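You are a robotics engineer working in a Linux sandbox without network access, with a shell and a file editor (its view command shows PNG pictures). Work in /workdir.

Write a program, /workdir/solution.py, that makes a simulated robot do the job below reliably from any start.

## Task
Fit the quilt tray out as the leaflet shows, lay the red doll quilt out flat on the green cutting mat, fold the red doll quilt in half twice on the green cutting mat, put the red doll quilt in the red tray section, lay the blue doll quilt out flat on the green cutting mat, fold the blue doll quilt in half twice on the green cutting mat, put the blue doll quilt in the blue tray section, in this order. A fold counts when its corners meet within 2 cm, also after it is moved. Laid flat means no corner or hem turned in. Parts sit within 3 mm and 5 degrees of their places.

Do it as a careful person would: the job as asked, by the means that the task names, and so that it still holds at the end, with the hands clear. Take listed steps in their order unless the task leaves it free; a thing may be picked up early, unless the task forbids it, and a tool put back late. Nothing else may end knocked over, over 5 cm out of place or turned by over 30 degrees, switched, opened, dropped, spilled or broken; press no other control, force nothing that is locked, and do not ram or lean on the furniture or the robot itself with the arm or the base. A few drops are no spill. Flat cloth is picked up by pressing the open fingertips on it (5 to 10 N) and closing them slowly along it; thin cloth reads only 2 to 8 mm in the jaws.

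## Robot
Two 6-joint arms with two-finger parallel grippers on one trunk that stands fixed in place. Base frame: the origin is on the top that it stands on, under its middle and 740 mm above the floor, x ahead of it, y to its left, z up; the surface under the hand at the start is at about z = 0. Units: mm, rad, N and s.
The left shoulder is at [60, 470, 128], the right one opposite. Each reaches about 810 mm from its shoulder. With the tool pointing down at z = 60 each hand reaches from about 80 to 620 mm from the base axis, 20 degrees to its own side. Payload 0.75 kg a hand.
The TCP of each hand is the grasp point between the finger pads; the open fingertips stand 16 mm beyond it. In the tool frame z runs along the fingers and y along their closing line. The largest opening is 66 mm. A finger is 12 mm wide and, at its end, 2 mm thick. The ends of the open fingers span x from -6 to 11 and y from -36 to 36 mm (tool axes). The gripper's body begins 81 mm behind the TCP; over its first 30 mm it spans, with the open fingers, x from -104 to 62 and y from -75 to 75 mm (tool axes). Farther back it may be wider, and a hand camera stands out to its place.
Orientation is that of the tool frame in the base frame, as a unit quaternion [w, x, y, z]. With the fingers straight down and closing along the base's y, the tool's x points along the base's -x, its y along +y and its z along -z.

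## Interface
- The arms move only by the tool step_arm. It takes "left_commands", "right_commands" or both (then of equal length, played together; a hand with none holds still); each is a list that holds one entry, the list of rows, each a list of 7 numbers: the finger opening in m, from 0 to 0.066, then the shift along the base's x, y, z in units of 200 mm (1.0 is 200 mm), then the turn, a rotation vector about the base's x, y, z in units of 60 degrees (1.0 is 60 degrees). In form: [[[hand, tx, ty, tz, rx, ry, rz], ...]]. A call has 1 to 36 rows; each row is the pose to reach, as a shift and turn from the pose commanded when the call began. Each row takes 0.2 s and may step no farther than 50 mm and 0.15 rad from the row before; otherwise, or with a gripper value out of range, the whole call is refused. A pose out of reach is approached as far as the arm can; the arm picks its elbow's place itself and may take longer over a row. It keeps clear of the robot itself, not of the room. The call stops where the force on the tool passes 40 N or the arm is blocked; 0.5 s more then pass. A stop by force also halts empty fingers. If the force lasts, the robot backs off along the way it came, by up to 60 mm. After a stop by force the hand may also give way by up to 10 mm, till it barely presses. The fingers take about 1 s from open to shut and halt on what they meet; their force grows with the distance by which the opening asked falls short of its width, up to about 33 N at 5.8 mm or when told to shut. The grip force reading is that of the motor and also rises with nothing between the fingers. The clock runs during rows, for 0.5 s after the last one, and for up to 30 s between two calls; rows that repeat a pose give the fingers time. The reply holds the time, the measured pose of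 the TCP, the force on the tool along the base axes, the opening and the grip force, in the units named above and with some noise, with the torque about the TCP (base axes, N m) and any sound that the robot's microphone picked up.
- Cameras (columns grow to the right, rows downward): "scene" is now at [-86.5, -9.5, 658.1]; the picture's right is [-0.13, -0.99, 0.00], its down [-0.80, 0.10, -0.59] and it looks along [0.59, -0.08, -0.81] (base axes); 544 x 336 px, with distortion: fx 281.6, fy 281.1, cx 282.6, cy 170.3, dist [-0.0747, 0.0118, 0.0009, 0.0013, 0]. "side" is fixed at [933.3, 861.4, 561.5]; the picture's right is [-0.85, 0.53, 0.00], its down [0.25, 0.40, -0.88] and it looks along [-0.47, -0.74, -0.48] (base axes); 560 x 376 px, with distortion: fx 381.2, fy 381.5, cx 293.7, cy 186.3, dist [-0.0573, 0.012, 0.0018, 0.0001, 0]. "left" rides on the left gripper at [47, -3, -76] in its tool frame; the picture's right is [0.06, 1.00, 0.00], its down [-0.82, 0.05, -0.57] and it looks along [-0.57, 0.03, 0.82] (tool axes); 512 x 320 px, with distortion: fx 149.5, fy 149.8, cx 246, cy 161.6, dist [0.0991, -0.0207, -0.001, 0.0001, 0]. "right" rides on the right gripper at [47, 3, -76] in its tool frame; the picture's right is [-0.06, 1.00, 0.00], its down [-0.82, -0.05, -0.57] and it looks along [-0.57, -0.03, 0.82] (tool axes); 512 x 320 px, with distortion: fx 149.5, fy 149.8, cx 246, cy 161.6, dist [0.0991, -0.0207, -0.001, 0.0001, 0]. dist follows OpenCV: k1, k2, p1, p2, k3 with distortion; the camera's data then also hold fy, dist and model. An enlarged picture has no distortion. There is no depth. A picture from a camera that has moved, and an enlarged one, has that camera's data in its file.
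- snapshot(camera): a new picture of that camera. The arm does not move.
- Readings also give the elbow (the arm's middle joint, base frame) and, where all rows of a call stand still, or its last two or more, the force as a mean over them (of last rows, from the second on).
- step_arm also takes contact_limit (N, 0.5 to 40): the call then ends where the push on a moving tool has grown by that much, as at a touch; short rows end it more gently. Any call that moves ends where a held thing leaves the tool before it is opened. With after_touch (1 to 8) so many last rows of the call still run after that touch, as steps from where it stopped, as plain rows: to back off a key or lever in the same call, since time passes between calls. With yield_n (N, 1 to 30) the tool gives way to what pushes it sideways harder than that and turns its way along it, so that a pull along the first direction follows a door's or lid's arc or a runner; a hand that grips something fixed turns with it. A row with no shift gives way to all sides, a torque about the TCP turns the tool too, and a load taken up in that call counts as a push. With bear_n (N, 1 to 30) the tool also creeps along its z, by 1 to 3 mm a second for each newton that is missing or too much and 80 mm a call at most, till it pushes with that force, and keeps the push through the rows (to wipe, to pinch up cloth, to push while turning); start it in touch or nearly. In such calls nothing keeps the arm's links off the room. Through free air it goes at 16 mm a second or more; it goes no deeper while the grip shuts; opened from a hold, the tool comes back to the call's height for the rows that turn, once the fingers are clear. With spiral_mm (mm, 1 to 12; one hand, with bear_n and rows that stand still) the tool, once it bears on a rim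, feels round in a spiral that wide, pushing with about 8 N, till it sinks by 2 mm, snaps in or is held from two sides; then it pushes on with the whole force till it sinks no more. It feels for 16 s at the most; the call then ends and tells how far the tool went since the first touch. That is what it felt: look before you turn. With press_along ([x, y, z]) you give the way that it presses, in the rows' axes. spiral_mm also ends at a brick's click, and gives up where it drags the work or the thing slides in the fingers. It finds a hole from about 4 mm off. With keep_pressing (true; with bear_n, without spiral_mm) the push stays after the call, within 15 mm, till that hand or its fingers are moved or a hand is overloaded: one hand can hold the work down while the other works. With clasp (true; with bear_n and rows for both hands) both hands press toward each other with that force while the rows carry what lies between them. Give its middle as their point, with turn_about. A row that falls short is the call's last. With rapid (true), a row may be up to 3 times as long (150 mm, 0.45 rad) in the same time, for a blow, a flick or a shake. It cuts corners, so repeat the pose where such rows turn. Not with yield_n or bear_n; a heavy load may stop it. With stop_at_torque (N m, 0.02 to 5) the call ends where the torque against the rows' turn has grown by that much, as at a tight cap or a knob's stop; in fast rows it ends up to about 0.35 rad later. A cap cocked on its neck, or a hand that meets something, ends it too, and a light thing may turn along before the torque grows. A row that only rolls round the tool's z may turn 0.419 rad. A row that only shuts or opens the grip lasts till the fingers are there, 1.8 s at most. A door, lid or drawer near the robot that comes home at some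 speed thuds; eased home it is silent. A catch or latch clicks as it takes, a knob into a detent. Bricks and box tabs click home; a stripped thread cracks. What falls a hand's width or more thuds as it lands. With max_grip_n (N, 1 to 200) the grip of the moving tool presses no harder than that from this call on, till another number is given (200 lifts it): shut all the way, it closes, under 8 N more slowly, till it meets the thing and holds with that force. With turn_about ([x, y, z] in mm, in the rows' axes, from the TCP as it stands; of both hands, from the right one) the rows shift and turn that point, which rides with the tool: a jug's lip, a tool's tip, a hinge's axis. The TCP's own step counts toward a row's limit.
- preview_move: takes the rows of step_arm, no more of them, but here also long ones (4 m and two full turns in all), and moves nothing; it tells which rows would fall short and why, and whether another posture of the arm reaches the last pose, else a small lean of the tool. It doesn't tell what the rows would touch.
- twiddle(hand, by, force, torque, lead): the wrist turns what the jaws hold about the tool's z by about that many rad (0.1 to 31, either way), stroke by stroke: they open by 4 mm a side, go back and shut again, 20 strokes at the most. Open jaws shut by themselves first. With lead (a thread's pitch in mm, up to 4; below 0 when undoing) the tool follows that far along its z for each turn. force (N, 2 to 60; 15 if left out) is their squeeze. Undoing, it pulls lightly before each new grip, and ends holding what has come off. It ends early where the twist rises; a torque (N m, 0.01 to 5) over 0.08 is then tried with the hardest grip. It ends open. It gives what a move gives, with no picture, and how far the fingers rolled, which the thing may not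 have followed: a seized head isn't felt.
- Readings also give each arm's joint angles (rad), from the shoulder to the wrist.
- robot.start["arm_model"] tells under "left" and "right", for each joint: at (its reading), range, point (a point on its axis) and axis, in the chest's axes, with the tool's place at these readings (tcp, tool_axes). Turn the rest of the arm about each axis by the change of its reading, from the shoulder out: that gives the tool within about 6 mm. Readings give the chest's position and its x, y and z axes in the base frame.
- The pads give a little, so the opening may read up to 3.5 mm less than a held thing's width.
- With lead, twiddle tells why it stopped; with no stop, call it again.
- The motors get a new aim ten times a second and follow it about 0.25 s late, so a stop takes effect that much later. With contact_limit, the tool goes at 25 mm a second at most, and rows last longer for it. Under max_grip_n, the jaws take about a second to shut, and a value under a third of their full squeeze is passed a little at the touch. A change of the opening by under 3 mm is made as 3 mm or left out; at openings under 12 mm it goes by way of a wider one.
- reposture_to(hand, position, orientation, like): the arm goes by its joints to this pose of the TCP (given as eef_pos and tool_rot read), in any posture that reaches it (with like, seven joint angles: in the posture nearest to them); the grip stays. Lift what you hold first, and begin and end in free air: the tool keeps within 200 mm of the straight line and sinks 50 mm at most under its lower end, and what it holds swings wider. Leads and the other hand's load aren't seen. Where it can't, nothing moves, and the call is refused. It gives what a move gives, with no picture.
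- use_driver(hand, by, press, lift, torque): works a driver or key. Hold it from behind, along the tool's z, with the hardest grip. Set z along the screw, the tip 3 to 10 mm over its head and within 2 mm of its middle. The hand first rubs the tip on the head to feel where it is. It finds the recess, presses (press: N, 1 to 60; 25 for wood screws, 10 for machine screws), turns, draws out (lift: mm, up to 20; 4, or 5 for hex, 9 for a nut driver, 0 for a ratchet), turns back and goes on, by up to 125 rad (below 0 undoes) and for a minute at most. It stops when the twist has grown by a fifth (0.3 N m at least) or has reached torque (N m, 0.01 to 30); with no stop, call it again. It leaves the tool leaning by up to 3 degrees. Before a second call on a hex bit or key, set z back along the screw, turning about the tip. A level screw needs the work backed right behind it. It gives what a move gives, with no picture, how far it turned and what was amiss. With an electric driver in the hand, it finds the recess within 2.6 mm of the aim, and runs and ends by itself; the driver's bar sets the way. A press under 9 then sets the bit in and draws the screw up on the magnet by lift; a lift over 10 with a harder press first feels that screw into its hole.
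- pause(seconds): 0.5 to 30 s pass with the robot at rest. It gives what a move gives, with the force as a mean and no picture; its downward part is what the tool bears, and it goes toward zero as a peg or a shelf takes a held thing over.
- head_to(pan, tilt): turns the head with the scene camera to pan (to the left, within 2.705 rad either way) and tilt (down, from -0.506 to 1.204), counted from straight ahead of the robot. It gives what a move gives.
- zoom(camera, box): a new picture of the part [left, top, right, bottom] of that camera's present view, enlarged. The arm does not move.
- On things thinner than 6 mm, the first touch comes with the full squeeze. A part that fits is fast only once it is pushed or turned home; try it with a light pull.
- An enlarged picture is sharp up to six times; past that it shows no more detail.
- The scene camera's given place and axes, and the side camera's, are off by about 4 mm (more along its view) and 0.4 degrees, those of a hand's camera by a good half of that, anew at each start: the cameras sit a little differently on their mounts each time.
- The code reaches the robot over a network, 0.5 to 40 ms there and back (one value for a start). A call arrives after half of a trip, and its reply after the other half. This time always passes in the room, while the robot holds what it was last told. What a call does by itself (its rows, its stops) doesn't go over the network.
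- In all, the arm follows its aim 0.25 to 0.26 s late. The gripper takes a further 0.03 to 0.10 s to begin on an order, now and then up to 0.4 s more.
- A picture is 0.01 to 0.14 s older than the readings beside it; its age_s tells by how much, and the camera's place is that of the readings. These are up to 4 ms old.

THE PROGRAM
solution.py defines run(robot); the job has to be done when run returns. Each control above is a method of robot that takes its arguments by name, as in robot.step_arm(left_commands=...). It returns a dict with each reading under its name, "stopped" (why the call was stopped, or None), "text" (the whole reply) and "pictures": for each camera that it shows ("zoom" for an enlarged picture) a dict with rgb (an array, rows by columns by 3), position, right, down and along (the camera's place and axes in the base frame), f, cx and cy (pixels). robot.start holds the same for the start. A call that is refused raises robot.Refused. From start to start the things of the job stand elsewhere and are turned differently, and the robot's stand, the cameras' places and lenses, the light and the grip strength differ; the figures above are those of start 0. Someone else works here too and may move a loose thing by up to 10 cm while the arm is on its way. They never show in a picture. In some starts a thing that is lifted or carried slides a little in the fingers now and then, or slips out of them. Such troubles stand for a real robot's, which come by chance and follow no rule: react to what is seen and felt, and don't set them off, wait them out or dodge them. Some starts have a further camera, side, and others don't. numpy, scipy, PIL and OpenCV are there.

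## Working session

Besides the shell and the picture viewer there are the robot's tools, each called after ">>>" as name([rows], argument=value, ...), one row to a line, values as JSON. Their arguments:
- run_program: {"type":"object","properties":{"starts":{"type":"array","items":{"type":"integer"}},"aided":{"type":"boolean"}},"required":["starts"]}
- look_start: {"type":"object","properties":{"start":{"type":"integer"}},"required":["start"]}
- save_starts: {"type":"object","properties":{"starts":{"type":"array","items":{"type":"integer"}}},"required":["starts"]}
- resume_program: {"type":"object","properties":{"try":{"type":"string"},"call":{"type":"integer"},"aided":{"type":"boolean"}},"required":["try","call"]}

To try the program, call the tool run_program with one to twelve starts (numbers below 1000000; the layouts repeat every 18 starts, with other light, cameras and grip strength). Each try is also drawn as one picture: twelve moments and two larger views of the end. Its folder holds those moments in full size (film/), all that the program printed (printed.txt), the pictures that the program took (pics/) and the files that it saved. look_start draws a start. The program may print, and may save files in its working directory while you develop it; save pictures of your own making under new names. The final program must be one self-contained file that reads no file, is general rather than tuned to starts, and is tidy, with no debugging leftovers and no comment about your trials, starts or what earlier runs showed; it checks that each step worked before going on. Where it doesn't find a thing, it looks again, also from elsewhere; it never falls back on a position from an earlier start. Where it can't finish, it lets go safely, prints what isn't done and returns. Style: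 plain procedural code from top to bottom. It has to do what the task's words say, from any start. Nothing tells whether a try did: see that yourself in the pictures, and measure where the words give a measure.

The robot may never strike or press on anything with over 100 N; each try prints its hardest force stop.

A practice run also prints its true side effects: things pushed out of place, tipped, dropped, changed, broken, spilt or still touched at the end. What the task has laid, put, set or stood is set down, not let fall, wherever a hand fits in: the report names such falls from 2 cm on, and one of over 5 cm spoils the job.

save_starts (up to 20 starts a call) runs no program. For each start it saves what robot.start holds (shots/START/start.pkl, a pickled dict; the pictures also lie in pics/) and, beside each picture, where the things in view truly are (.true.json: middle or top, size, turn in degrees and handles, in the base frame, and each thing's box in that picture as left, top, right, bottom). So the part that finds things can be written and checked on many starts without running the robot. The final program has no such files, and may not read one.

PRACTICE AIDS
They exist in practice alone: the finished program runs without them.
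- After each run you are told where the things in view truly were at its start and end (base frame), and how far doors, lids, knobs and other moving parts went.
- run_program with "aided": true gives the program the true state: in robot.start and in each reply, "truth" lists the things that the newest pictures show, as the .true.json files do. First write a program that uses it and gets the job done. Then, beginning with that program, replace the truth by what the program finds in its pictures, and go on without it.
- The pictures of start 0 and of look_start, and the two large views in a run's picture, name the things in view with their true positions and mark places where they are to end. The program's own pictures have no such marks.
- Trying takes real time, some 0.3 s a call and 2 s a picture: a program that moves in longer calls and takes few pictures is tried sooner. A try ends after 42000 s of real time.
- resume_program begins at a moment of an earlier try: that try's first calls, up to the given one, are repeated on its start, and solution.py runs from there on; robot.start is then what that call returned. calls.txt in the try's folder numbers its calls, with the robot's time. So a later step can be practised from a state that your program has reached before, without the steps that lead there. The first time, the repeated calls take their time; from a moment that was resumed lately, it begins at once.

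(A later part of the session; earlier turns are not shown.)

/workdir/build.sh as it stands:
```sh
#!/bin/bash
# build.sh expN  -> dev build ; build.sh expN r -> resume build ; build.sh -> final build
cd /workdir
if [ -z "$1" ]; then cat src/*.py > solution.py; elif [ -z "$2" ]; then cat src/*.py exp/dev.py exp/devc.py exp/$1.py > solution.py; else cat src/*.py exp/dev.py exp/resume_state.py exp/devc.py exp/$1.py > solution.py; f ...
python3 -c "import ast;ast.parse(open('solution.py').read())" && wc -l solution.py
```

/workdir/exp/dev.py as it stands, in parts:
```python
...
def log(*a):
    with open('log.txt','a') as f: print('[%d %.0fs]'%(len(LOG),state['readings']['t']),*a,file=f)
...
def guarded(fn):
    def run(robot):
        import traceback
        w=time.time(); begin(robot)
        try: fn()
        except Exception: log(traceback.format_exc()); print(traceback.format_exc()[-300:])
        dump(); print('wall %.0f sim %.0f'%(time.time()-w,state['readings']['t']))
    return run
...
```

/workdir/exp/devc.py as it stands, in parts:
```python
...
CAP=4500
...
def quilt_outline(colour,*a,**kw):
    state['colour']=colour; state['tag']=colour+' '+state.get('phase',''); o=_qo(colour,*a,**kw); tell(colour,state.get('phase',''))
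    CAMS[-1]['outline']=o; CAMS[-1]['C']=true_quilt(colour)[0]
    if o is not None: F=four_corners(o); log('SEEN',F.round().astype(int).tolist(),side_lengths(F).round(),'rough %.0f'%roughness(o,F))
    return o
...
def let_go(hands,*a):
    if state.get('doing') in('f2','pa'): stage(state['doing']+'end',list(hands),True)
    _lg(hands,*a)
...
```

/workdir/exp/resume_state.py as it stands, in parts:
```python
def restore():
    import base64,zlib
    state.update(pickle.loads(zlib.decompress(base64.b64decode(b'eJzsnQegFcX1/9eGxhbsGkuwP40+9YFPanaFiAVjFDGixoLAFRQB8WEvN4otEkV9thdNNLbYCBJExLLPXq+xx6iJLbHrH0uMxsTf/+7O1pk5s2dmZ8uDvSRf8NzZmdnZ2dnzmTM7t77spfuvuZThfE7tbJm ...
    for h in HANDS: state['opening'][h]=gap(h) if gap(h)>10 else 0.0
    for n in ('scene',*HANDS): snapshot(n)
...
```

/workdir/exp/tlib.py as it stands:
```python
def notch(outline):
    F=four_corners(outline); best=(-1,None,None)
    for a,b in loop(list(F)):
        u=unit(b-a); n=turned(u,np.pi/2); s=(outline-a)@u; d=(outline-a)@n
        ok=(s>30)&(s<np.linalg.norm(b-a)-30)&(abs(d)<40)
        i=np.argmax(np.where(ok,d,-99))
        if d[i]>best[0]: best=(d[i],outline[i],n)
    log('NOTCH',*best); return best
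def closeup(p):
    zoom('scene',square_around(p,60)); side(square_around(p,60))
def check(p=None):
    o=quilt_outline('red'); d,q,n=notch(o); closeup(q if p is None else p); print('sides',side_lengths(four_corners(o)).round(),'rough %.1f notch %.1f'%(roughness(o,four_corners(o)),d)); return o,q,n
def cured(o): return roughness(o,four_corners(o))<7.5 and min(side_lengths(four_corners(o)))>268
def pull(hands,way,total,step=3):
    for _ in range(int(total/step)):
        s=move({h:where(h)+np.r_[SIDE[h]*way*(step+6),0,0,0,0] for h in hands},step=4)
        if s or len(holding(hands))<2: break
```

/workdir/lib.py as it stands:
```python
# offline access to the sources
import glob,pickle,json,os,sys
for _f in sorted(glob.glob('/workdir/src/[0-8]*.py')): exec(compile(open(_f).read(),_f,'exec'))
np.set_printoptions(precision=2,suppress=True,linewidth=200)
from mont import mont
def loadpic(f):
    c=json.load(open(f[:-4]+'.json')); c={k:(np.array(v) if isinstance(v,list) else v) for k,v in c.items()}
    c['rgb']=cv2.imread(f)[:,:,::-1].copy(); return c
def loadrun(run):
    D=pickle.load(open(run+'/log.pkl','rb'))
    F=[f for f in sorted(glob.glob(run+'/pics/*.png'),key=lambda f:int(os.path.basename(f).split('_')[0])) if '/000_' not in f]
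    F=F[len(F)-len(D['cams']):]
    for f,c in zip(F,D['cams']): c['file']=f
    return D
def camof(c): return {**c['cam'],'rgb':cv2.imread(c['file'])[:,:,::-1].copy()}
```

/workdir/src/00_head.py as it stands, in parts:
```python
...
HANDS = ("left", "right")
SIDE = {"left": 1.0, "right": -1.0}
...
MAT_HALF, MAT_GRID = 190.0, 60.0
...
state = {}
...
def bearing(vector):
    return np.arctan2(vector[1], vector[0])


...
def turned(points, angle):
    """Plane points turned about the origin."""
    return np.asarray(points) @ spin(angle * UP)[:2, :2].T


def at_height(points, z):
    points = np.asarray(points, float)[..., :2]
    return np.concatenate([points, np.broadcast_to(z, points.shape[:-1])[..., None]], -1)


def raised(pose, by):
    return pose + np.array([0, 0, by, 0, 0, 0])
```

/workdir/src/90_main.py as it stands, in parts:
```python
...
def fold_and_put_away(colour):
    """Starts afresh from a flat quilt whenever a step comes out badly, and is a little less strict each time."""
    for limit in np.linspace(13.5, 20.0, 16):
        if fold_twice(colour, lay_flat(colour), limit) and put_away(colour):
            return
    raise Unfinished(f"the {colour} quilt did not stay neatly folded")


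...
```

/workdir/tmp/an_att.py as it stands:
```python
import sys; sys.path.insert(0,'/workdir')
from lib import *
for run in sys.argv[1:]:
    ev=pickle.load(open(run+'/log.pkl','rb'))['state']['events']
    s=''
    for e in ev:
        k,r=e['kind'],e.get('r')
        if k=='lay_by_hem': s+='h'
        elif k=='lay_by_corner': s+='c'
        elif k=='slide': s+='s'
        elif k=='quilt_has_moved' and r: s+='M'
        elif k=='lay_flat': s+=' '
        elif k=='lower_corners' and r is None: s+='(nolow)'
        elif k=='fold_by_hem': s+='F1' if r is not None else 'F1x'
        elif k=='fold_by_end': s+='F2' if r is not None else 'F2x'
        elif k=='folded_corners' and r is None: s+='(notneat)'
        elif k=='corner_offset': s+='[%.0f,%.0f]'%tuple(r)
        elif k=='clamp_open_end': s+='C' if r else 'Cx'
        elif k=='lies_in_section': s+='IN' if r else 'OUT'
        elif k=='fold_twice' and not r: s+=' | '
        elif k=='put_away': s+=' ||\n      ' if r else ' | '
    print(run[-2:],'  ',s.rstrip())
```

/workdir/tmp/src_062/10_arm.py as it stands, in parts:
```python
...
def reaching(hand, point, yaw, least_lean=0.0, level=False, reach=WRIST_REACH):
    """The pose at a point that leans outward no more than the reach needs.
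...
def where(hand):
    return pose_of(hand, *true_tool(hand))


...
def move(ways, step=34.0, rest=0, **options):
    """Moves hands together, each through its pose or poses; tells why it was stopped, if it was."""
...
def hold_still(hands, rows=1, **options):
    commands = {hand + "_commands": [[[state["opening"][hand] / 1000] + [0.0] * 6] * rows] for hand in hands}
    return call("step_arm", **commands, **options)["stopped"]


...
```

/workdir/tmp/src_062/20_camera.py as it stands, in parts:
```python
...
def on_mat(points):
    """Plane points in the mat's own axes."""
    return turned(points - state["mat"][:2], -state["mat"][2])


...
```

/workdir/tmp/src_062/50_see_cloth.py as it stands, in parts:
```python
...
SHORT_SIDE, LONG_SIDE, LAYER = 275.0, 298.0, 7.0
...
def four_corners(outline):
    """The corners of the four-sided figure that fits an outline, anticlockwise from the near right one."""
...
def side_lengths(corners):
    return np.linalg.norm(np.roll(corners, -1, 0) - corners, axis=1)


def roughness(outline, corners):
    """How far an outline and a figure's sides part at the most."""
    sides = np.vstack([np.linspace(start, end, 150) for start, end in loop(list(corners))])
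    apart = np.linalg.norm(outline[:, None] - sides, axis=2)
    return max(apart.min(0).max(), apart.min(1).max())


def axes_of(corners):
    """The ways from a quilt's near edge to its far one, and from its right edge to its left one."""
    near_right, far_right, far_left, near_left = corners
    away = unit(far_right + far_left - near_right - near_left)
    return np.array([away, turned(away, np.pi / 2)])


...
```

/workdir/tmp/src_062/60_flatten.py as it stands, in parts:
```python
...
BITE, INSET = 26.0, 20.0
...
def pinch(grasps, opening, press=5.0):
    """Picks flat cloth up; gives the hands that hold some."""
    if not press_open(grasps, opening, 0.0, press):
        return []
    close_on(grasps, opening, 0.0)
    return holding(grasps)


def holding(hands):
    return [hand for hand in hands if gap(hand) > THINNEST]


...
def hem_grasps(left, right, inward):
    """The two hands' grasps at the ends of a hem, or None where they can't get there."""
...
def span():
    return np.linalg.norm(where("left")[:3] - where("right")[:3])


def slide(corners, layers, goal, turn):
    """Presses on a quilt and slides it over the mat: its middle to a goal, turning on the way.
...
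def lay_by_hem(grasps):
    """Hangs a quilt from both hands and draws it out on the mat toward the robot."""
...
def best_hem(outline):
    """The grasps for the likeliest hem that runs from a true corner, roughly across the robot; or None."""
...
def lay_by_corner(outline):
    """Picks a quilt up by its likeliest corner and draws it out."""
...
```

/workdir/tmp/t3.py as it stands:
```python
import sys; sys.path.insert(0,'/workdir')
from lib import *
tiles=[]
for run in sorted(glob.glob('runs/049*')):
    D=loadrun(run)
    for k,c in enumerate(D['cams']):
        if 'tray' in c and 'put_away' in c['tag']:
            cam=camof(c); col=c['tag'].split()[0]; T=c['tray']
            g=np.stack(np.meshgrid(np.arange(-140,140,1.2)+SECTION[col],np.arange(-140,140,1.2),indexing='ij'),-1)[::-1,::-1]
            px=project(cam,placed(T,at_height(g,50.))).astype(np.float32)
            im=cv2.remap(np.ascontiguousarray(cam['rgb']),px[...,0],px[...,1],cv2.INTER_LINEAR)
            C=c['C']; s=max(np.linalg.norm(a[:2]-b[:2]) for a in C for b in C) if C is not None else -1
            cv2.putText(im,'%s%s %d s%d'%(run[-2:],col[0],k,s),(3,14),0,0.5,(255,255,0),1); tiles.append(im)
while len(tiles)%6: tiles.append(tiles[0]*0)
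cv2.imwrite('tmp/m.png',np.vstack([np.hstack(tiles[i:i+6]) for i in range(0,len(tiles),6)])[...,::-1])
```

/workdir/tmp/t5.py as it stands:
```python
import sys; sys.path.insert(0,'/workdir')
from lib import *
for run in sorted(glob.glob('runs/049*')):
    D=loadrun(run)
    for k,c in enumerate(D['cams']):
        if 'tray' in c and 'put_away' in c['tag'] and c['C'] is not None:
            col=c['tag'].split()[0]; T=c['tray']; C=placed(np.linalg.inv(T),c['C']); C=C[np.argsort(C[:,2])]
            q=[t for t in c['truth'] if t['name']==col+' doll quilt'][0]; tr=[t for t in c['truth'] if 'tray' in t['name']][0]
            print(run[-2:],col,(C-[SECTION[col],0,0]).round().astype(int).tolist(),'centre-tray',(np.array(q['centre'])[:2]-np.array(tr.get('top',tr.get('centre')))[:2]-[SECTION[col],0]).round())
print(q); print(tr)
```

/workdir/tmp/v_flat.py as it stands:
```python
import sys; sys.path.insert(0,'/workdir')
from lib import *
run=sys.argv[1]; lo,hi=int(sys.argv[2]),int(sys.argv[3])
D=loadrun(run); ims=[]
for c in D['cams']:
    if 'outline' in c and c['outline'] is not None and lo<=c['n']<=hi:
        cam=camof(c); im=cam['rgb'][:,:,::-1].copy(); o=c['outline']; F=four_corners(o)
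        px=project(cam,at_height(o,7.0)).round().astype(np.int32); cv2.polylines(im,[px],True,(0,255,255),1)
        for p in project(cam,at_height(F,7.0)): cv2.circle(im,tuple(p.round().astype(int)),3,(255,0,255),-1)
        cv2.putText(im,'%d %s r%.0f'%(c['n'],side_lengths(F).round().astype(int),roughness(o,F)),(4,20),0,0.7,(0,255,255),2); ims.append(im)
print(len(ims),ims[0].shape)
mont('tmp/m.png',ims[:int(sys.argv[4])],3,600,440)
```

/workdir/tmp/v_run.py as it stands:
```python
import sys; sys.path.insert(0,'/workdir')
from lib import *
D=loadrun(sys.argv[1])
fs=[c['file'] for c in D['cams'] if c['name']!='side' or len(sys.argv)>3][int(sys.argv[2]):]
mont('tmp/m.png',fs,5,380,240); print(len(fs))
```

```bash
cd /workdir && python3 tmp/v_run.py runs/065_start81 3; tail -42 runs/065_start81/log.txt | grep -v pic | cut -c1-170
```

```text
17
[36 489s]   move left (352.6 106.9 35.0 | 1.9 0.0 0.0) err (-2.8 4.5 -7.7 | -0.1 -0.2 1.0) F [0.3, -1.9, 3.1] gap 38.1 
[36 489s] >> quilt_has_moved
[37 489s] << quilt_has_moved False
[38 490s]   move right (361.4 -155.0 9.0 | 1.9 0.0 0.0) err (1.7 -0.7 0.2 | 0.2 0.0 -0.2) F [2.3, 1.3, 3.1] gap 38.0 
[38 490s]   move left (352.6 106.9 9.0 | 1.9 0.0 0.0) err (-0.2 -0.4 -1.1 | -0.2 -0.4 0.5) F [-1.2, 0.3, 2.1] gap 38.1 
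[39 492s]   hold right {'bear_n': 5.0, 'press_along': [0, 0, -1]} (364.4 -154.7 4.2 | 2.1 0.4 0.1) F [1.1, 0.5, 8.8] gap 37.8 0.0 
[39 492s]   hold left {'bear_n': 5.0, 'press_along': [0, 0, -1]} (354.0 104.5 3.9 | 1.8 0.1 -0.0) F [1.5, -1.9, 10.2] gap 37.8 0.0 
[40 494s] PINCH {'right': ('(360.8 -136.0 0.0 | 1.9 0.0 0.0)', 6.2), 'left': ('(353.2 87.9 0.0 | 1.9 0.0 -0.0)', 6.0)}
[41 496s]   move left (357.5 88.5 30.7 | 2.3 0.1 -0.1) err (-4.6 0.6 -6.4 | -0.3 -0.5 0.7) F [1.2, -1.6, -5.0] gap 2.5 
[41 496s]   move right (365.6 -138.7 29.4 | 2.0 0.4 0.1) err (-2.9 0.3 -7.2 | -0.1 -0.6 -0.7) F [1.3, 0.5, -5.5] gap 6.2 
[42 497s]   move left (352.6 97.2 24.3 | 2.0 -0.4 0.6) err (0.5 -1.7 -0.4 | 0.0 0.3 -0.4) F [6.7, -9.3, -1.8] gap 2.5 
[42 497s]   move right (363.0 -146.4 22.2 | 1.9 -0.1 -0.6) err (-0.8 2.5 3.0 | 0.3 0.2 0.3) F [7.5, 9.7, -2.2] gap 6.2 
[45 498s]   move left (352.7 108.5 23.9 | 2.0 -0.1 0.3) err (-3.1 -6.0 1.2 | -0.5 -0.0 0.0) F [6.8, -10.5, -2.1] gap 2.5 
[45 498s]   move right (362.7 -156.9 25.2 | 2.2 0.1 -0.3) err (-2.9 5.5 2.5 | 0.7 0.1 0.3) F [7.1, 10.7, -0.9] gap 6.8 
[48 500s]   move left (348.9 120.5 25.1 | 1.5 -0.2 0.3) err (-6.7 -10.8 4.4 | -1.2 0.2 -1.2) F [5.6, -16.3, -2.5] gap 3.0 
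[48 500s]   move right (360.4 -169.4 27.7 | 2.9 0.2 0.1) err (-6.7 14.1 0.2 | 1.2 0.2 1.0) F [7.0, 15.8, -2.5] gap 8.1 
[52 504s]   move left (341.4 132.7 29.5 | 0.3 0.1 -0.9) err (2.4 -2.7 1.6 | 0.5 0.2 -0.5) F [-1.8, 4.1, -1.1] gap 2.5 
[52 504s]   move right (354.4 -178.3 27.9 | 4.1 0.4 1.1) err (-0.3 -0.7 -6.2 | -0.1 -0.6 -0.7) F [-4.5, -3.9, 1.9] gap 0.0 
[52 504s]   move left (341.4 132.7 29.5 | 0.3 0.1 -0.9) err (2.4 -2.7 1.6 | 0.5 0.2 -0.5) F [-1.8, 4.1, -1.1] gap 2.5 
[52 504s]   move right (354.4 -178.3 27.9 | 4.1 0.4 1.1) err (-0.3 -0.7 -6.2 | -0.1 -0.6 -0.7) F [-4.5, -3.9, 1.9] gap 0.0 
[55 505s]   move left (343.8 130.0 16.1 | 0.8 0.3 -1.3) err (-3.6 0.8 -3.4 | -0.5 -0.4 0.3) F [0.7, 0.4, 5.6] gap 2.5 
[55 505s]   move right (354.2 -179.0 6.8 | 4.0 -0.2 0.4) err (0.9 0.5 0.6 | 0.2 0.2 0.2) F [2.5, 1.6, 2.7] gap 0.0 
[56 507s]   hold left {} (339.4 131.3 10.2 | 0.3 -0.5 -0.7) F [-0.2, -0.1, 2.7] gap 24.4 0.0 
[56 507s]   hold right {} (353.7 -179.7 4.6 | 4.2 -0.2 0.5) F [3.5, 2.2, 1.5] gap 24.1 0.1 
[57 508s]   move left (339.9 132.1 70.1 | 0.3 -0.5 -0.7) err (1.8 0.2 -2.1 | 0.1 0.1 0.3) F [1.0, -1.6, -4.3] gap 24.4 
[57 508s]   move right (353.9 -180.2 64.6 | 4.2 -0.2 0.5) err (1.4 0.9 1.3 | 0.2 0.1 -0.3) F [-0.1, 0.2, -5.3] gap 24.1 
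[58 512s]   move left (250.0 490.0 200.0 | 0.0 0.0 0.0) err (0.6 -2.6 10.0 | 0.0 0.7 -0.9) F [3.2, -0.8, 0.3] gap 24.4 
[58 512s]   move right (250.0 -490.0 200.0 | 0.0 0.0 0.0) err (-0.8 1.9 8.4 | -0.1 1.0 0.6) F [3.9, -0.2, 0.6] gap 24.1 
[59 512s] SEEN [[207, -123], [441, -61], [476, 171], [187, 158]] [242. 235. 289. 282.] rough 32
[59 512s] NOTCH 32.03101948801718 [338.6 -54.7] [-0.3  1. ]
```

View /workdir/tmp/m.png

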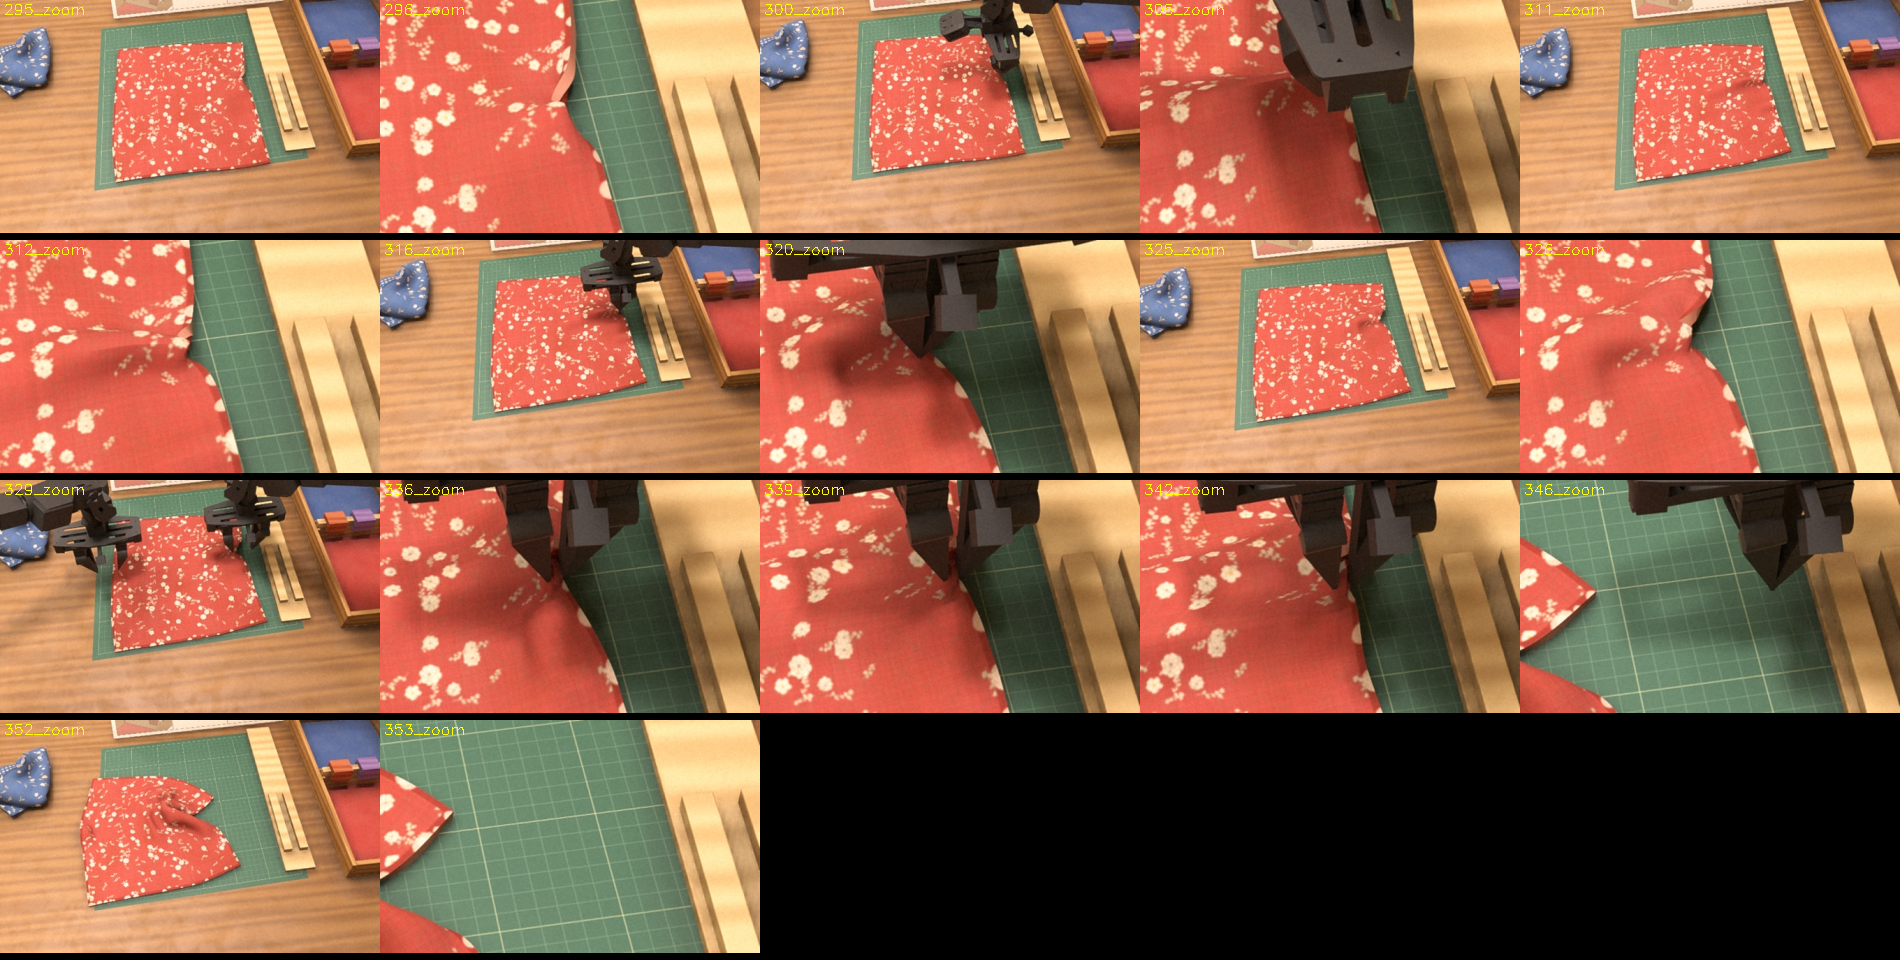

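```bash
cd /workdir && cat >> exp/tlib.py <<'E'
def relay(k=4):
    for _ in range(k):
        o=quilt_outline('red'); F=four_corners(o)
        if roughness(o,F)<14 and side_lengths(F).min()>262 and side_lengths(F).sum()>1125: break
        g=best_hem(o); lay_by_hem(g) if g else lay_by_corner(o)
    return check()
def across(p,n,bite):
    far=p+n*240
    pinch({'right':(reaching('right',at_height(p+bite*n,0),bearing(n)-np.pi/2),n),'left':(reaching('left',at_height(far,0),bearing(n)-np.pi/2),-n)},bite+22.0)
    move({h:raised(where(h),25) for h in HANDS},step=10)
E
cat > exp/t3_.py <<'E'
def main():
    restore(); state['tried']=[]
    o,p,n=check(); hand='right'; u=turned(n,np.pi/2)
    across(p,n,16)
    hold_still(['right'],rows=3,max_grip_n=8.0)
    for k in range(5):
        s=move({h:where(h)+np.r_[SIDE[h]*n*(8+5*k),0,0,0,0] for h in HANDS},step=4); closeup(p)
        if s or len(holding(HANDS))<2: break
    hold_still(['right'],rows=1,max_grip_n=200.0)
    move({h:raised(where(h),-15) for h in HANDS},step=10); let_go(HANDS); relay()
run=guarded(main)
E
cat exp/tlib.py exp/t3_.py > exp/t3.py; ./build.sh t3 r
```

```text
2198 solution.py
```

>>> resume_program(try="063_start81", call=249)

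```text
start 81: the program ran to its end; ended at 506 s after 49 calls; force stops 0; side effects: none; picture: runs/066_start81/film.png
truly, at the start (base frame, mm): oak quilt tray middle [380.0, -418.0, 25.0], turned -92.0 degrees; tray divider middle [306.0, -229.0, 36.0], turned -2.0 degrees; cedar block middle [436.0, -234.0, 24.0], turned -2.0 degrees; lavender block middle [496.0, -236.0, 24.0], turned -2.0 degrees; cedar block middle [556.0, -238.0, 24.0], turned -2.0 degrees; red doll quilt middle [298.0, 218.0, 20.0], its own corners [[296.0, 214.0, 3.0], [377.0, 276.0, 10.0], [418.0, 149.0, 22.0], [221.0, 128.0, 3.0]], 35% lying open; green cutting mat top [380.0, -50.0, 0.0], turned -90.0 degrees; red tray section top [276.0, -414.0, 6.0], turned -92.0 degrees; blue doll quilt middle [548.0, 211.0, 22.0], its own corners [[460.0, 215.0, 3.0], [576.0, 277.0, 3.0], [668.0, 195.0, 9.0], [546.0, 214.0, 74.0]], 28% lying open; blue tray section top [484.0, -422.0, 6.0], turned -92.0 degrees; fittings holder middle [391.0, -232.0, 10.0], turned -92.0 degrees
truly, at the end (base frame, mm): oak quilt tray middle [379.0, -419.0, 25.0], turned -92.0 degrees; tray divider middle [378.0, -420.0, 34.0], turned 88.0 degrees; cedar block middle [380.0, -360.0, 54.0], turned -2.0 degrees; lavender block middle [378.0, -419.0, 54.0], turned -2.0 degrees; cedar block middle [376.0, -480.0, 54.0], turned -2.0 degrees; red doll quilt middle [330.0, -24.0, 4.0], its own corners [[470.0, -172.0, 4.0], [184.0, -157.0, 8.0], [187.0, 122.0, 4.0], [483.0, 102.0, 6.0]], 99% lying open; green cutting mat top [380.0, -50.0, 0.0], turned -90.0 degrees; red tray section top [275.0, -415.0, 6.0], turned -92.0 degrees; blue doll quilt middle [478.0, 301.0, 23.0], its own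 corners [[487.0, 309.0, 3.0], [506.0, 316.0, 25.0], [568.0, 305.0, 7.0], [489.0, 371.0, 19.0]], 20% lying open; blue tray section top [482.0, -423.0, 6.0], turned -92.0 degrees; fittings holder middle [391.0, -234.0, 10.0], turned -91.0 degrees
sides [288. 272. 299. 282.] rough 9.7 notch 9.7
sides [291. 277. 299. 278.] rough 9.8 notch 9.8
wall 127 sim 505
```

```bash
cd /workdir && python3 tmp/v_run.py runs/066_start81 3; grep -E 'SEEN|PINCH|move right' runs/066_start81/log.txt | cut -c1-170 | head -24
```

```text
11
[4 448s] SEEN [[181, -165], [469, -169], [491, 102], [193, 117]] [288. 272. 299. 282.] rough 10
[8 452s]   move right (363.8 -160.7 35.0 | -0.8 0.0 0.0) err (-0.8 -3.2 -4.5 | -0.3 -0.3 -1.2) F [2.4, 0.5, 2.5] gap 38.5 
[10 453s]   move right (363.8 -160.7 9.0 | -0.8 0.0 0.0) err (-0.5 -1.0 0.5 | -0.2 0.1 -0.1) F [1.2, 2.0, 3.1] gap 38.5 
[12 457s] PINCH {'right': ('(364.1 -141.7 0.0 | -0.8 0.0 0.0)', 7.5), 'left': ('(367.2 82.3 0.0 | -0.8 0.0 -0.0)', 5.2)}
[13 458s]   move right (366.4 -145.3 30.5 | -1.4 0.5 0.4) err (-2.9 0.1 -8.6 | 0.0 -0.7 -0.7) F [0.9, 0.7, -4.8] gap 4.4 
[15 461s]   move right (363.3 -152.6 22.5 | -1.3 -0.2 -0.3) err (-0.5 4.4 1.5 | 0.6 0.4 0.2) F [7.8, 8.7, -1.2] gap 5.7 
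[18 463s]   move right (362.6 -161.2 24.0 | -0.8 0.2 -0.0) err (-5.2 7.7 3.7 | 0.6 0.1 0.8) F [5.4, 11.1, -2.0] gap 6.9 
[22 466s]   move right (357.2 -171.5 27.7 | -0.2 0.3 0.8) err (0.9 0.6 -1.3 | -0.1 0.0 -0.4) F [4.7, 4.7, -1.0] gap 0.0 
[22 466s]   move right (357.2 -171.5 27.7 | -0.2 0.3 0.8) err (0.9 0.6 -1.3 | -0.1 0.0 -0.4) F [4.7, 4.7, -1.0] gap 0.0 
[26 468s]   move right (358.0 -170.9 11.2 | -0.3 0.4 0.4) err (-1.0 1.3 -2.0 | -0.2 -0.4 0.1) F [0.4, 1.4, 3.5] gap 0.0 
[28 470s]   move right (357.0 -170.3 66.9 | -0.4 -0.2 0.3) err (0.1 -1.3 -0.5 | 0.1 0.2 -0.3) F [0.2, -0.7, -4.7] gap 24.1 
[29 474s]   move right (250.0 -490.0 200.0 | 0.0 0.0 0.0) err (1.3 1.5 9.9 | 0.2 0.7 0.6) F [5.1, -0.3, 1.6] gap 24.1 
[30 474s] SEEN [[189, -147], [451, -112], [481, 131], [199, 142]] [265. 245. 282. 289.] rough 32
[31 478s]   move right (427.3 -125.7 35.0 | 80.8 0.0 0.0) err (-2.4 -2.9 -11.0 | -0.0 -1.2 -0.7) F [1.7, 1.7, 2.7] gap 38.0 
[33 479s]   move right (427.3 -125.7 9.0 | 80.8 0.0 0.0) err (0.6 -0.2 -0.6 | -0.4 -0.4 -0.0) F [2.2, 1.2, 2.4] gap 38.0 
[35 483s] PINCH {'left': ('(446.1 109.9 0.0 | -99.2 -0.0 -0.0)', 5.3), 'right': ('(408.5 -122.6 0.0 | 80.8 0.0 0.0)', 5.6)}
[36 485s]   move right (412.9 -124.0 74.3 | 80.4 0.1 0.1) err (-2.2 1.3 -6.7 | 0.2 -0.7 -0.7) F [0.1, 0.3, -4.8] gap 5.6 
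[37 487s]   move right (481.6 -138.7 330.0 | 90.0 22.9 2.2) err (2.5 5.6 1.2 | 0.8 8.0 7.3) F [-6.9, -6.2, -6.6] gap 5.5 
[38 489s]   move right (484.1 -143.1 331.2 | 90.8 30.9 9.5) err (-0.9 0.9 -0.1 | 0.1 -0.0 0.2) F [11.5, 11.7, 9.2] gap 5.5 
[39 490s]   move right (483.1 -150.7 331.1 | 90.9 30.9 9.7) err (-3.1 6.9 -0.0 | 0.7 -0.3 0.6) F [11.7, 12.9, 8.9] gap 5.5 
[40 491s]   move right (480.1 -137.9 331.1 | 91.6 30.6 10.3) err (1.5 -4.7 1.1 | -0.2 0.1 -0.3) F [-9.3, -8.9, -9.6] gap 5.5 
[41 492s]   move right (536.6 -142.6 295.0 | 90.0 22.9 0.3) err (0.2 -0.7 -0.4 | -0.1 11.1 7.8) F [-10.7, -7.5, -6.5] gap 5.5 
[42 497s]   move right (235.6 -142.6 12.0 | 90.0 22.9 0.3) err (-6.6 -1.4 7.8 | 0.3 1.4 0.7) F [0.8, 7.1, 3.3] gap 5.5 
[44 500s]   move right (202.9 -143.3 74.3 | 90.9 24.3 1.4) err (7.6 -9.5 -0.7 | -1.3 -0.1 -1.8) F [0.4, -0.2, -5.8] gap 24.4 
```

View /workdir/tmp/m.png

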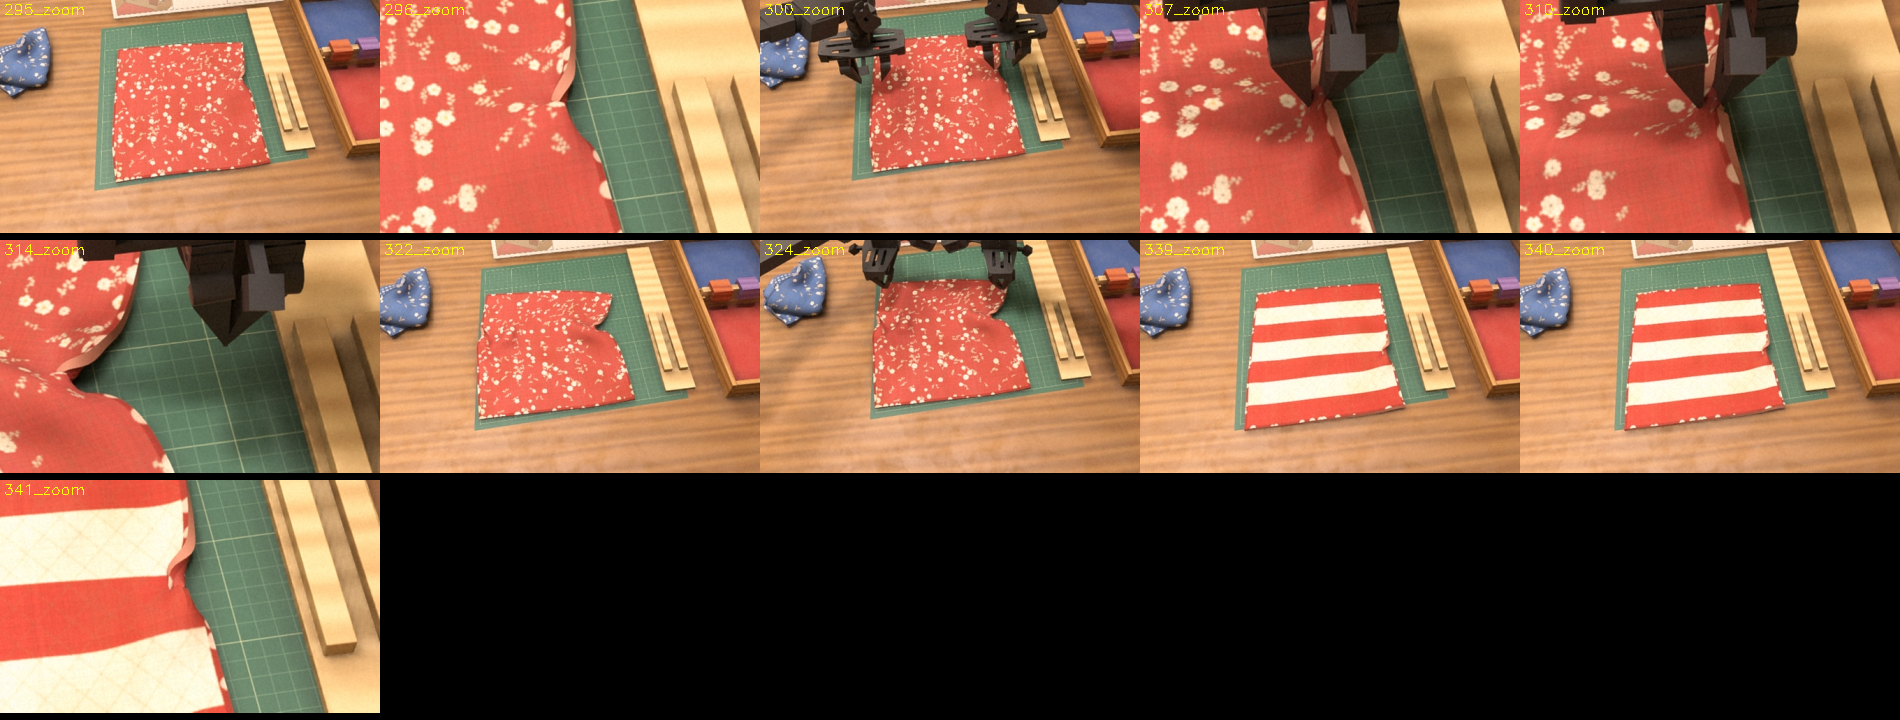

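```bash
cd /workdir && cat > exp/t4_.py <<'E'
def main():
    restore(); state['tried']=[]
    o,p,n=check(); F=four_corners(o)
    slide(F,1,state['mat'][:2]+[-24,22],np.pi/2-bearing(axes_of(F)[0]))
    o,p,n=check(); u=turned(n,np.pi/2); u=u*np.sign(u[1])
    F=four_corners(o); a,b=(F[2],F[1]) if n[0]<0 else (F[3],F[0])
    pinch(hem_grasps(a,b,n),BITE+12)
    move({h:raised(where(h),40) for h in HANDS},step=10)
    for k in range(6):
        s=move({h:where(h)+np.r_[SIDE[h]*u*(8+5*k),0,0,0,0] for h in HANDS},step=4); closeup(p+[15,0]); log('SPAN',span())
        if s or len(holding(HANDS))<2: break
    move({h:where(h)-np.r_[SIDE[h]*u*6,20,0,0,0] for h in HANDS},step=10); let_go(HANDS); check(); relay(2)
run=guarded(main)
E
cat exp/tlib.py exp/t4_.py > exp/t4.py; ./build.sh t4 r
```

```text
2200 solution.py
```

>>> resume_program(try="063_start81", call=249)

```text
start 81: the program ran to its end; ended at 491 s after 44 calls; force stops 0; side effects: none; picture: runs/067_start81/film.png
truly, at the start (base frame, mm): oak quilt tray middle [380.0, -418.0, 25.0], turned -92.0 degrees; tray divider middle [306.0, -229.0, 36.0], turned -2.0 degrees; cedar block middle [436.0, -234.0, 24.0], turned -2.0 degrees; lavender block middle [496.0, -236.0, 24.0], turned -2.0 degrees; cedar block middle [556.0, -238.0, 24.0], turned -2.0 degrees; red doll quilt middle [298.0, 218.0, 20.0], its own corners [[296.0, 214.0, 3.0], [377.0, 276.0, 10.0], [418.0, 149.0, 22.0], [221.0, 128.0, 3.0]], 35% lying open; green cutting mat top [380.0, -50.0, 0.0], turned -90.0 degrees; red tray section top [276.0, -414.0, 6.0], turned -92.0 degrees; blue doll quilt middle [548.0, 211.0, 22.0], its own corners [[460.0, 215.0, 3.0], [576.0, 277.0, 3.0], [668.0, 195.0, 9.0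], [546.0, 214.0, 74.0]], 28% lying open; blue tray section top [484.0, -422.0, 6.0], turned -92.0 degrees; fittings holder middle [391.0, -232.0, 10.0], turned -92.0 degrees
truly, at the end (base frame, mm): oak quilt tray middle [379.0, -419.0, 25.0], turned -92.0 degrees; tray divider middle [378.0, -420.0, 34.0], turned 88.0 degrees; cedar block middle [380.0, -360.0, 54.0], turned -2.0 degrees; lavender block middle [378.0, -419.0, 54.0], turned -2.0 degrees; cedar block middle [376.0, -480.0, 54.0], turned -2.0 degrees; red doll quilt middle [345.0, -31.0, 3.0], its own corners [[481.0, -176.0, 4.0], [487.0, 108.0, 5.0], [211.0, 110.0, 4.0], [206.0, -179.0, 3.0]], 99% lying open; green cutting mat top [380.0, -50.0, 0.0], turned -90.0 degrees; red tray section top [275.0, -415.0, 6.0], turned -92.0 degrees; blue doll quilt middle [478.0, 301.0, 23.0], its own corners [[487.0, 309.0, 3.0], [506.0, 316.0, 25.0], [568.0, 305.0, 7.0], [489.0, 371.0, 19.0]], 20% lying open; blue tray section top [482.0, -423.0, 6.0], turned -92.0 degrees; fittings holder middle [391.0, -234.0, 10.0], turned -91.0 degrees
sides [288. 272. 299. 282.] rough 9.7 notch 9.7
sides [277. 293. 277. 279.] rough 11.2 notch 11.2
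sides [275. 294. 272. 301.] rough 8.3 notch 6.1
sides [275. 294. 272. 300.] rough 7.9 notch 7.3
wall 144 sim 491
```

```bash
cd /workdir && python3 tmp/v_run.py runs/067_start81 3; grep -E 'SEEN|PINCH|move right|SPAN' runs/067_start81/log.txt | cut -c1-170 | sed -n 6,30p
```

```text
14
[14 465s]   move right (250.0 -490.0 200.0 | 0.0 0.0 0.0) err (1.4 4.1 15.2 | 0.0 1.9 -0.1) F [4.2, -0.3, 2.6] gap 40.4 
[15 465s] SEEN [[201, -144], [476, -181], [505, 111], [229, 134]] [277. 293. 277. 279.] rough 11
[18 470s]   move right (210.4 -124.6 35.0 | 84.2 0.0 0.0) err (-0.3 -5.9 -2.3 | -0.0 -0.4 -0.7) F [1.0, 1.7, 4.0] gap 37.4 
[20 471s]   move right (210.4 -124.6 9.0 | 84.2 0.0 0.0) err (2.4 0.3 -1.2 | -0.2 0.1 -0.1) F [2.2, 1.4, 3.1] gap 37.4 
[22 475s] PINCH {'left': ('(253.3 111.1 0.0 | -95.8 -0.0 -0.0)', 5.3), 'right': ('(229.3 -126.5 0.0 | 84.2 0.0 0.0)', 5.1)}
[23 477s]   move right (229.1 -124.2 44.7 | 84.7 0.2 0.1) err (2.7 -2.8 -3.2 | -0.4 -0.1 -0.4) F [0.0, -0.1, -4.3] gap 2.7 
[24 478s]   move right (231.0 -135.0 41.5 | 84.3 0.0 -0.3) err (-1.0 2.1 1.7 | -0.0 0.1 0.1) F [3.4, 7.3, -2.0] gap 2.7 
[26 478s] SPAN 253.3432051655137
[27 479s]   move right (228.7 -145.8 43.2 | 84.3 0.1 -0.2) err (-0.6 3.5 1.4 | 0.2 0.1 0.4) F [3.9, 9.8, -2.6] gap 2.7 
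[29 479s] SPAN 274.01097430307544
[31 482s]   move right (226.3 -160.3 44.6 | 84.5 0.2 0.2) err (-0.7 -0.4 -5.0 | -0.4 -0.2 -0.7) F [-4.1, -5.8, 0.8] gap 2.7 
[31 482s]   move right (226.3 -160.3 44.6 | 84.5 0.2 0.2) err (-0.7 -0.4 -5.0 | -0.4 -0.2 -0.7) F [-4.1, -5.8, 0.8] gap 2.7 
[33 482s] SPAN 309.3763811059985
[34 484s]   move right (226.1 -154.7 19.7 | 84.0 -0.0 -0.6) err (-0.8 0.9 1.2 | 0.4 -0.1 0.1) F [1.0, 1.2, 2.7] gap 2.7 
[36 487s]   move right (225.3 -153.1 80.4 | 84.4 -0.1 -0.5) err (1.8 -1.9 -1.8 | 0.3 -0.1 -0.2) F [-0.3, -1.6, -5.7] gap 23.7 
[37 491s]   move right (250.0 -490.0 200.0 | 0.0 0.0 0.0) err (-1.4 6.5 2.1 | -0.1 0.1 -0.3) F [-4.1, 0.6, -4.9] gap 23.7 
[38 491s] SEEN [[197, -177], [472, -177], [479, 116], [208, 123]] [275. 294. 272. 301.] rough 8
[41 491s] SEEN [[197, -177], [471, -177], [480, 116], [208, 123]] [275. 293. 273. 301.] rough 8
[42 491s] SEEN [[197, -177], [472, -177], [480, 117], [208, 123]] [275. 294. 272. 300.] rough 8
```

View /workdir/tmp/m.png

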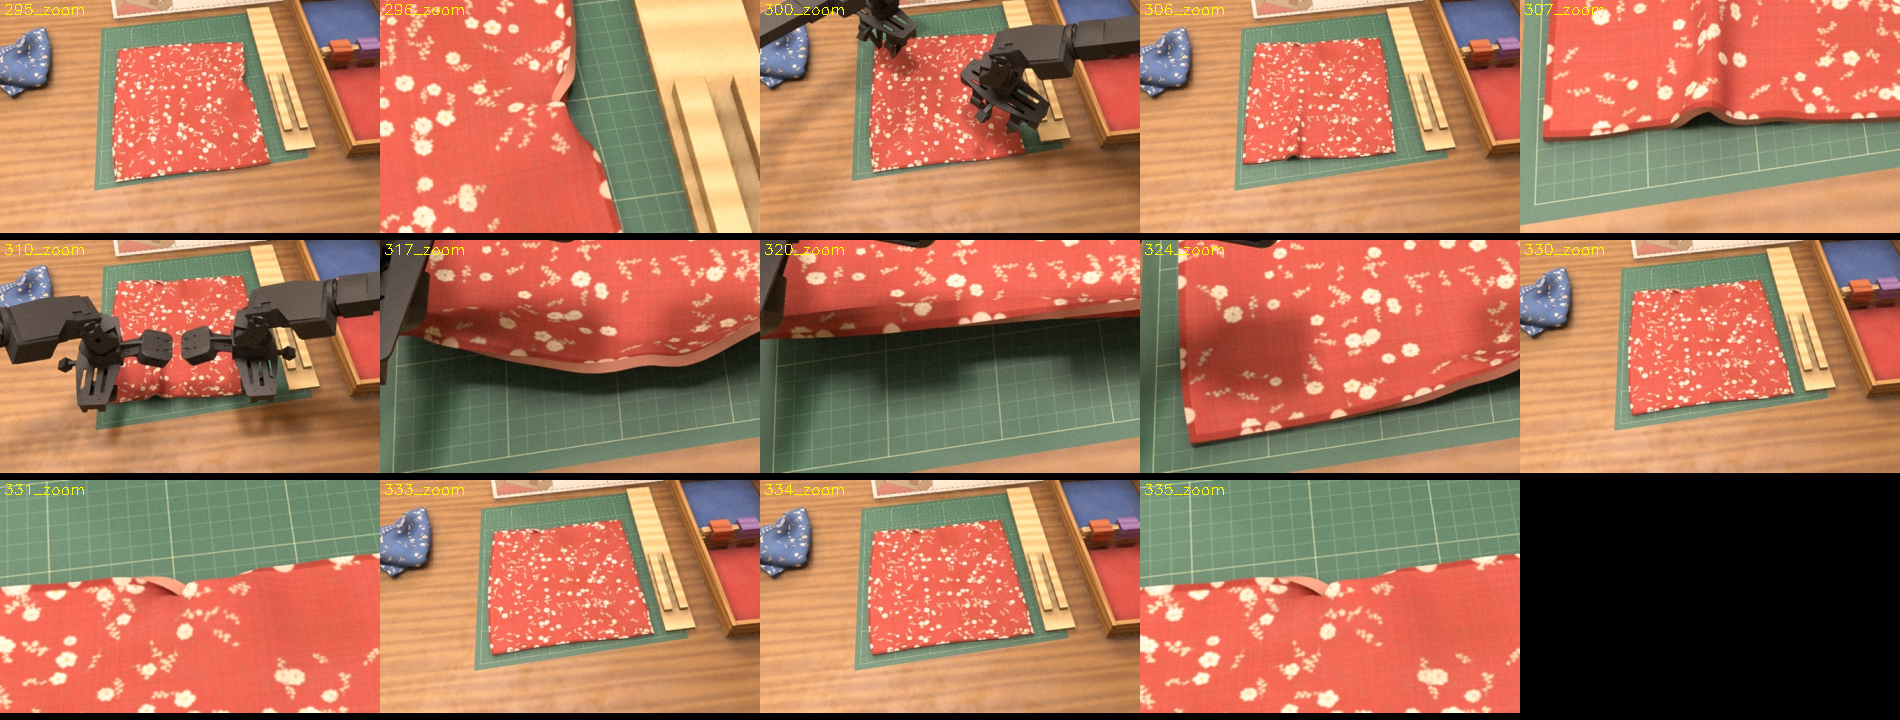

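```bash
cd /workdir; tail -3 runs/067_start81/calls.txt; cat > exp/t5_.py <<'E'
_fc=flat_corners
def flat_corners(outline):
    corners = four_corners(outline)
    sides = np.sort(side_lengths(corners).reshape(2, 2).min(0))
    flat = sides[0] > SHORT_SIDE - 11 and sides[1] > LONG_SIDE - 12 and roughness(outline, corners) < 13
    return corners if flat and abs(on_mat(corners)).max() < MAT_HALF - 2 else None
def main():
    global CAP
    restore(); state['tried']=[]; CAP=1100
    fold_and_put_away('red')
run=guarded(main)
E
cat exp/tlib.py exp/t5_.py > exp/t5.py; ./build.sh t5 r
```

```text
291 491.2 s zoom
292 491.4 s zoom
293 491.4 s zoom
2198 solution.py
```

>>> resume_program(try="067_start81", call=293)

```text
start 81: the program ran to its end; ended at 1122 s after 310 calls; force stops 0; side effects: none; picture: runs/068_start81/film.png
truly, at the start (base frame, mm): oak quilt tray middle [380.0, -418.0, 25.0], turned -92.0 degrees; tray divider middle [306.0, -229.0, 36.0], turned -2.0 degrees; cedar block middle [436.0, -234.0, 24.0], turned -2.0 degrees; lavender block middle [496.0, -236.0, 24.0], turned -2.0 degrees; cedar block middle [556.0, -238.0, 24.0], turned -2.0 degrees; red doll quilt middle [298.0, 218.0, 20.0], its own corners [[296.0, 214.0, 3.0], [377.0, 276.0, 10.0], [418.0, 149.0, 22.0], [221.0, 128.0, 3.0]], 35% lying open; green cutting mat top [380.0, -50.0, 0.0], turned -90.0 degrees; red tray section top [276.0, -414.0, 6.0], turned -92.0 degrees; blue doll quilt middle [548.0, 211.0, 22.0], its own corners [[460.0, 215.0, 3.0], [576.0, 277.0, 3.0], [668.0, 195.0, 9.0], [546.0, 214.0, 74.0]], 28% lying open; blue tray section top [484.0, -422.0, 6.0], turned -92.0 degrees; fittings holder middle [391.0, -232.0, 10.0],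 turned -92.0 degrees
truly, at the end (base frame, mm): oak quilt tray middle [379.0, -419.0, 25.0], turned -92.0 degrees; tray divider middle [378.0, -420.0, 34.0], turned 88.0 degrees; cedar block middle [380.0, -360.0, 54.0], turned -2.0 degrees; lavender block middle [378.0, -419.0, 54.0], turned -2.0 degrees; cedar block middle [376.0, -480.0, 54.0], turned -2.0 degrees; red doll quilt middle [335.0, -19.0, 5.0], its own corners [[251.0, -154.0, 13.0], [464.0, -165.0, 4.0], [481.0, 112.0, 3.0], [265.0, 114.0, 9.0]], 86% lying open; green cutting mat top [380.0, -50.0, 0.0], turned -90.0 degrees; blue doll quilt middle [478.0, 301.0, 23.0], its own corners [[487.0, 309.0, 3.0], [506.0, 316.0, 25.0], [568.0, 305.0, 7.0], [489.0, 371.0, 19.0]], 20% lying open; blue tray section top [482.0, -423.0, 6.0], turned -92.0 degrees; fittings holder middle [394.0, -247.0, 10.0], turned -89.0 degrees
lse ''); return r
  File "solution.py", line 1663, in lay_flat
    outline = seek_quilt(colour)
  File "solution.py", line 2114, in seek_quilt
    if state['readings']['t']>CAP: raise Unfinished('dev cap')
                                   ^^^^^^^^^^^^^^^^^^^^^^^^^^^
<run_path>.Unfinished: dev cap

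wall 1873 sim 1122
```

```bash
cd /workdir && python3 tmp/an_att.py runs/068_*; python3 tmp/v_flat.py runs/068_start81 0 900 12
```

```text
81     F1[2,9][7,-9] | hh F1[2,14][-0,-8]sF2[13,3] | hcchhhhhhcchhh
20 (333, 544, 3)
```

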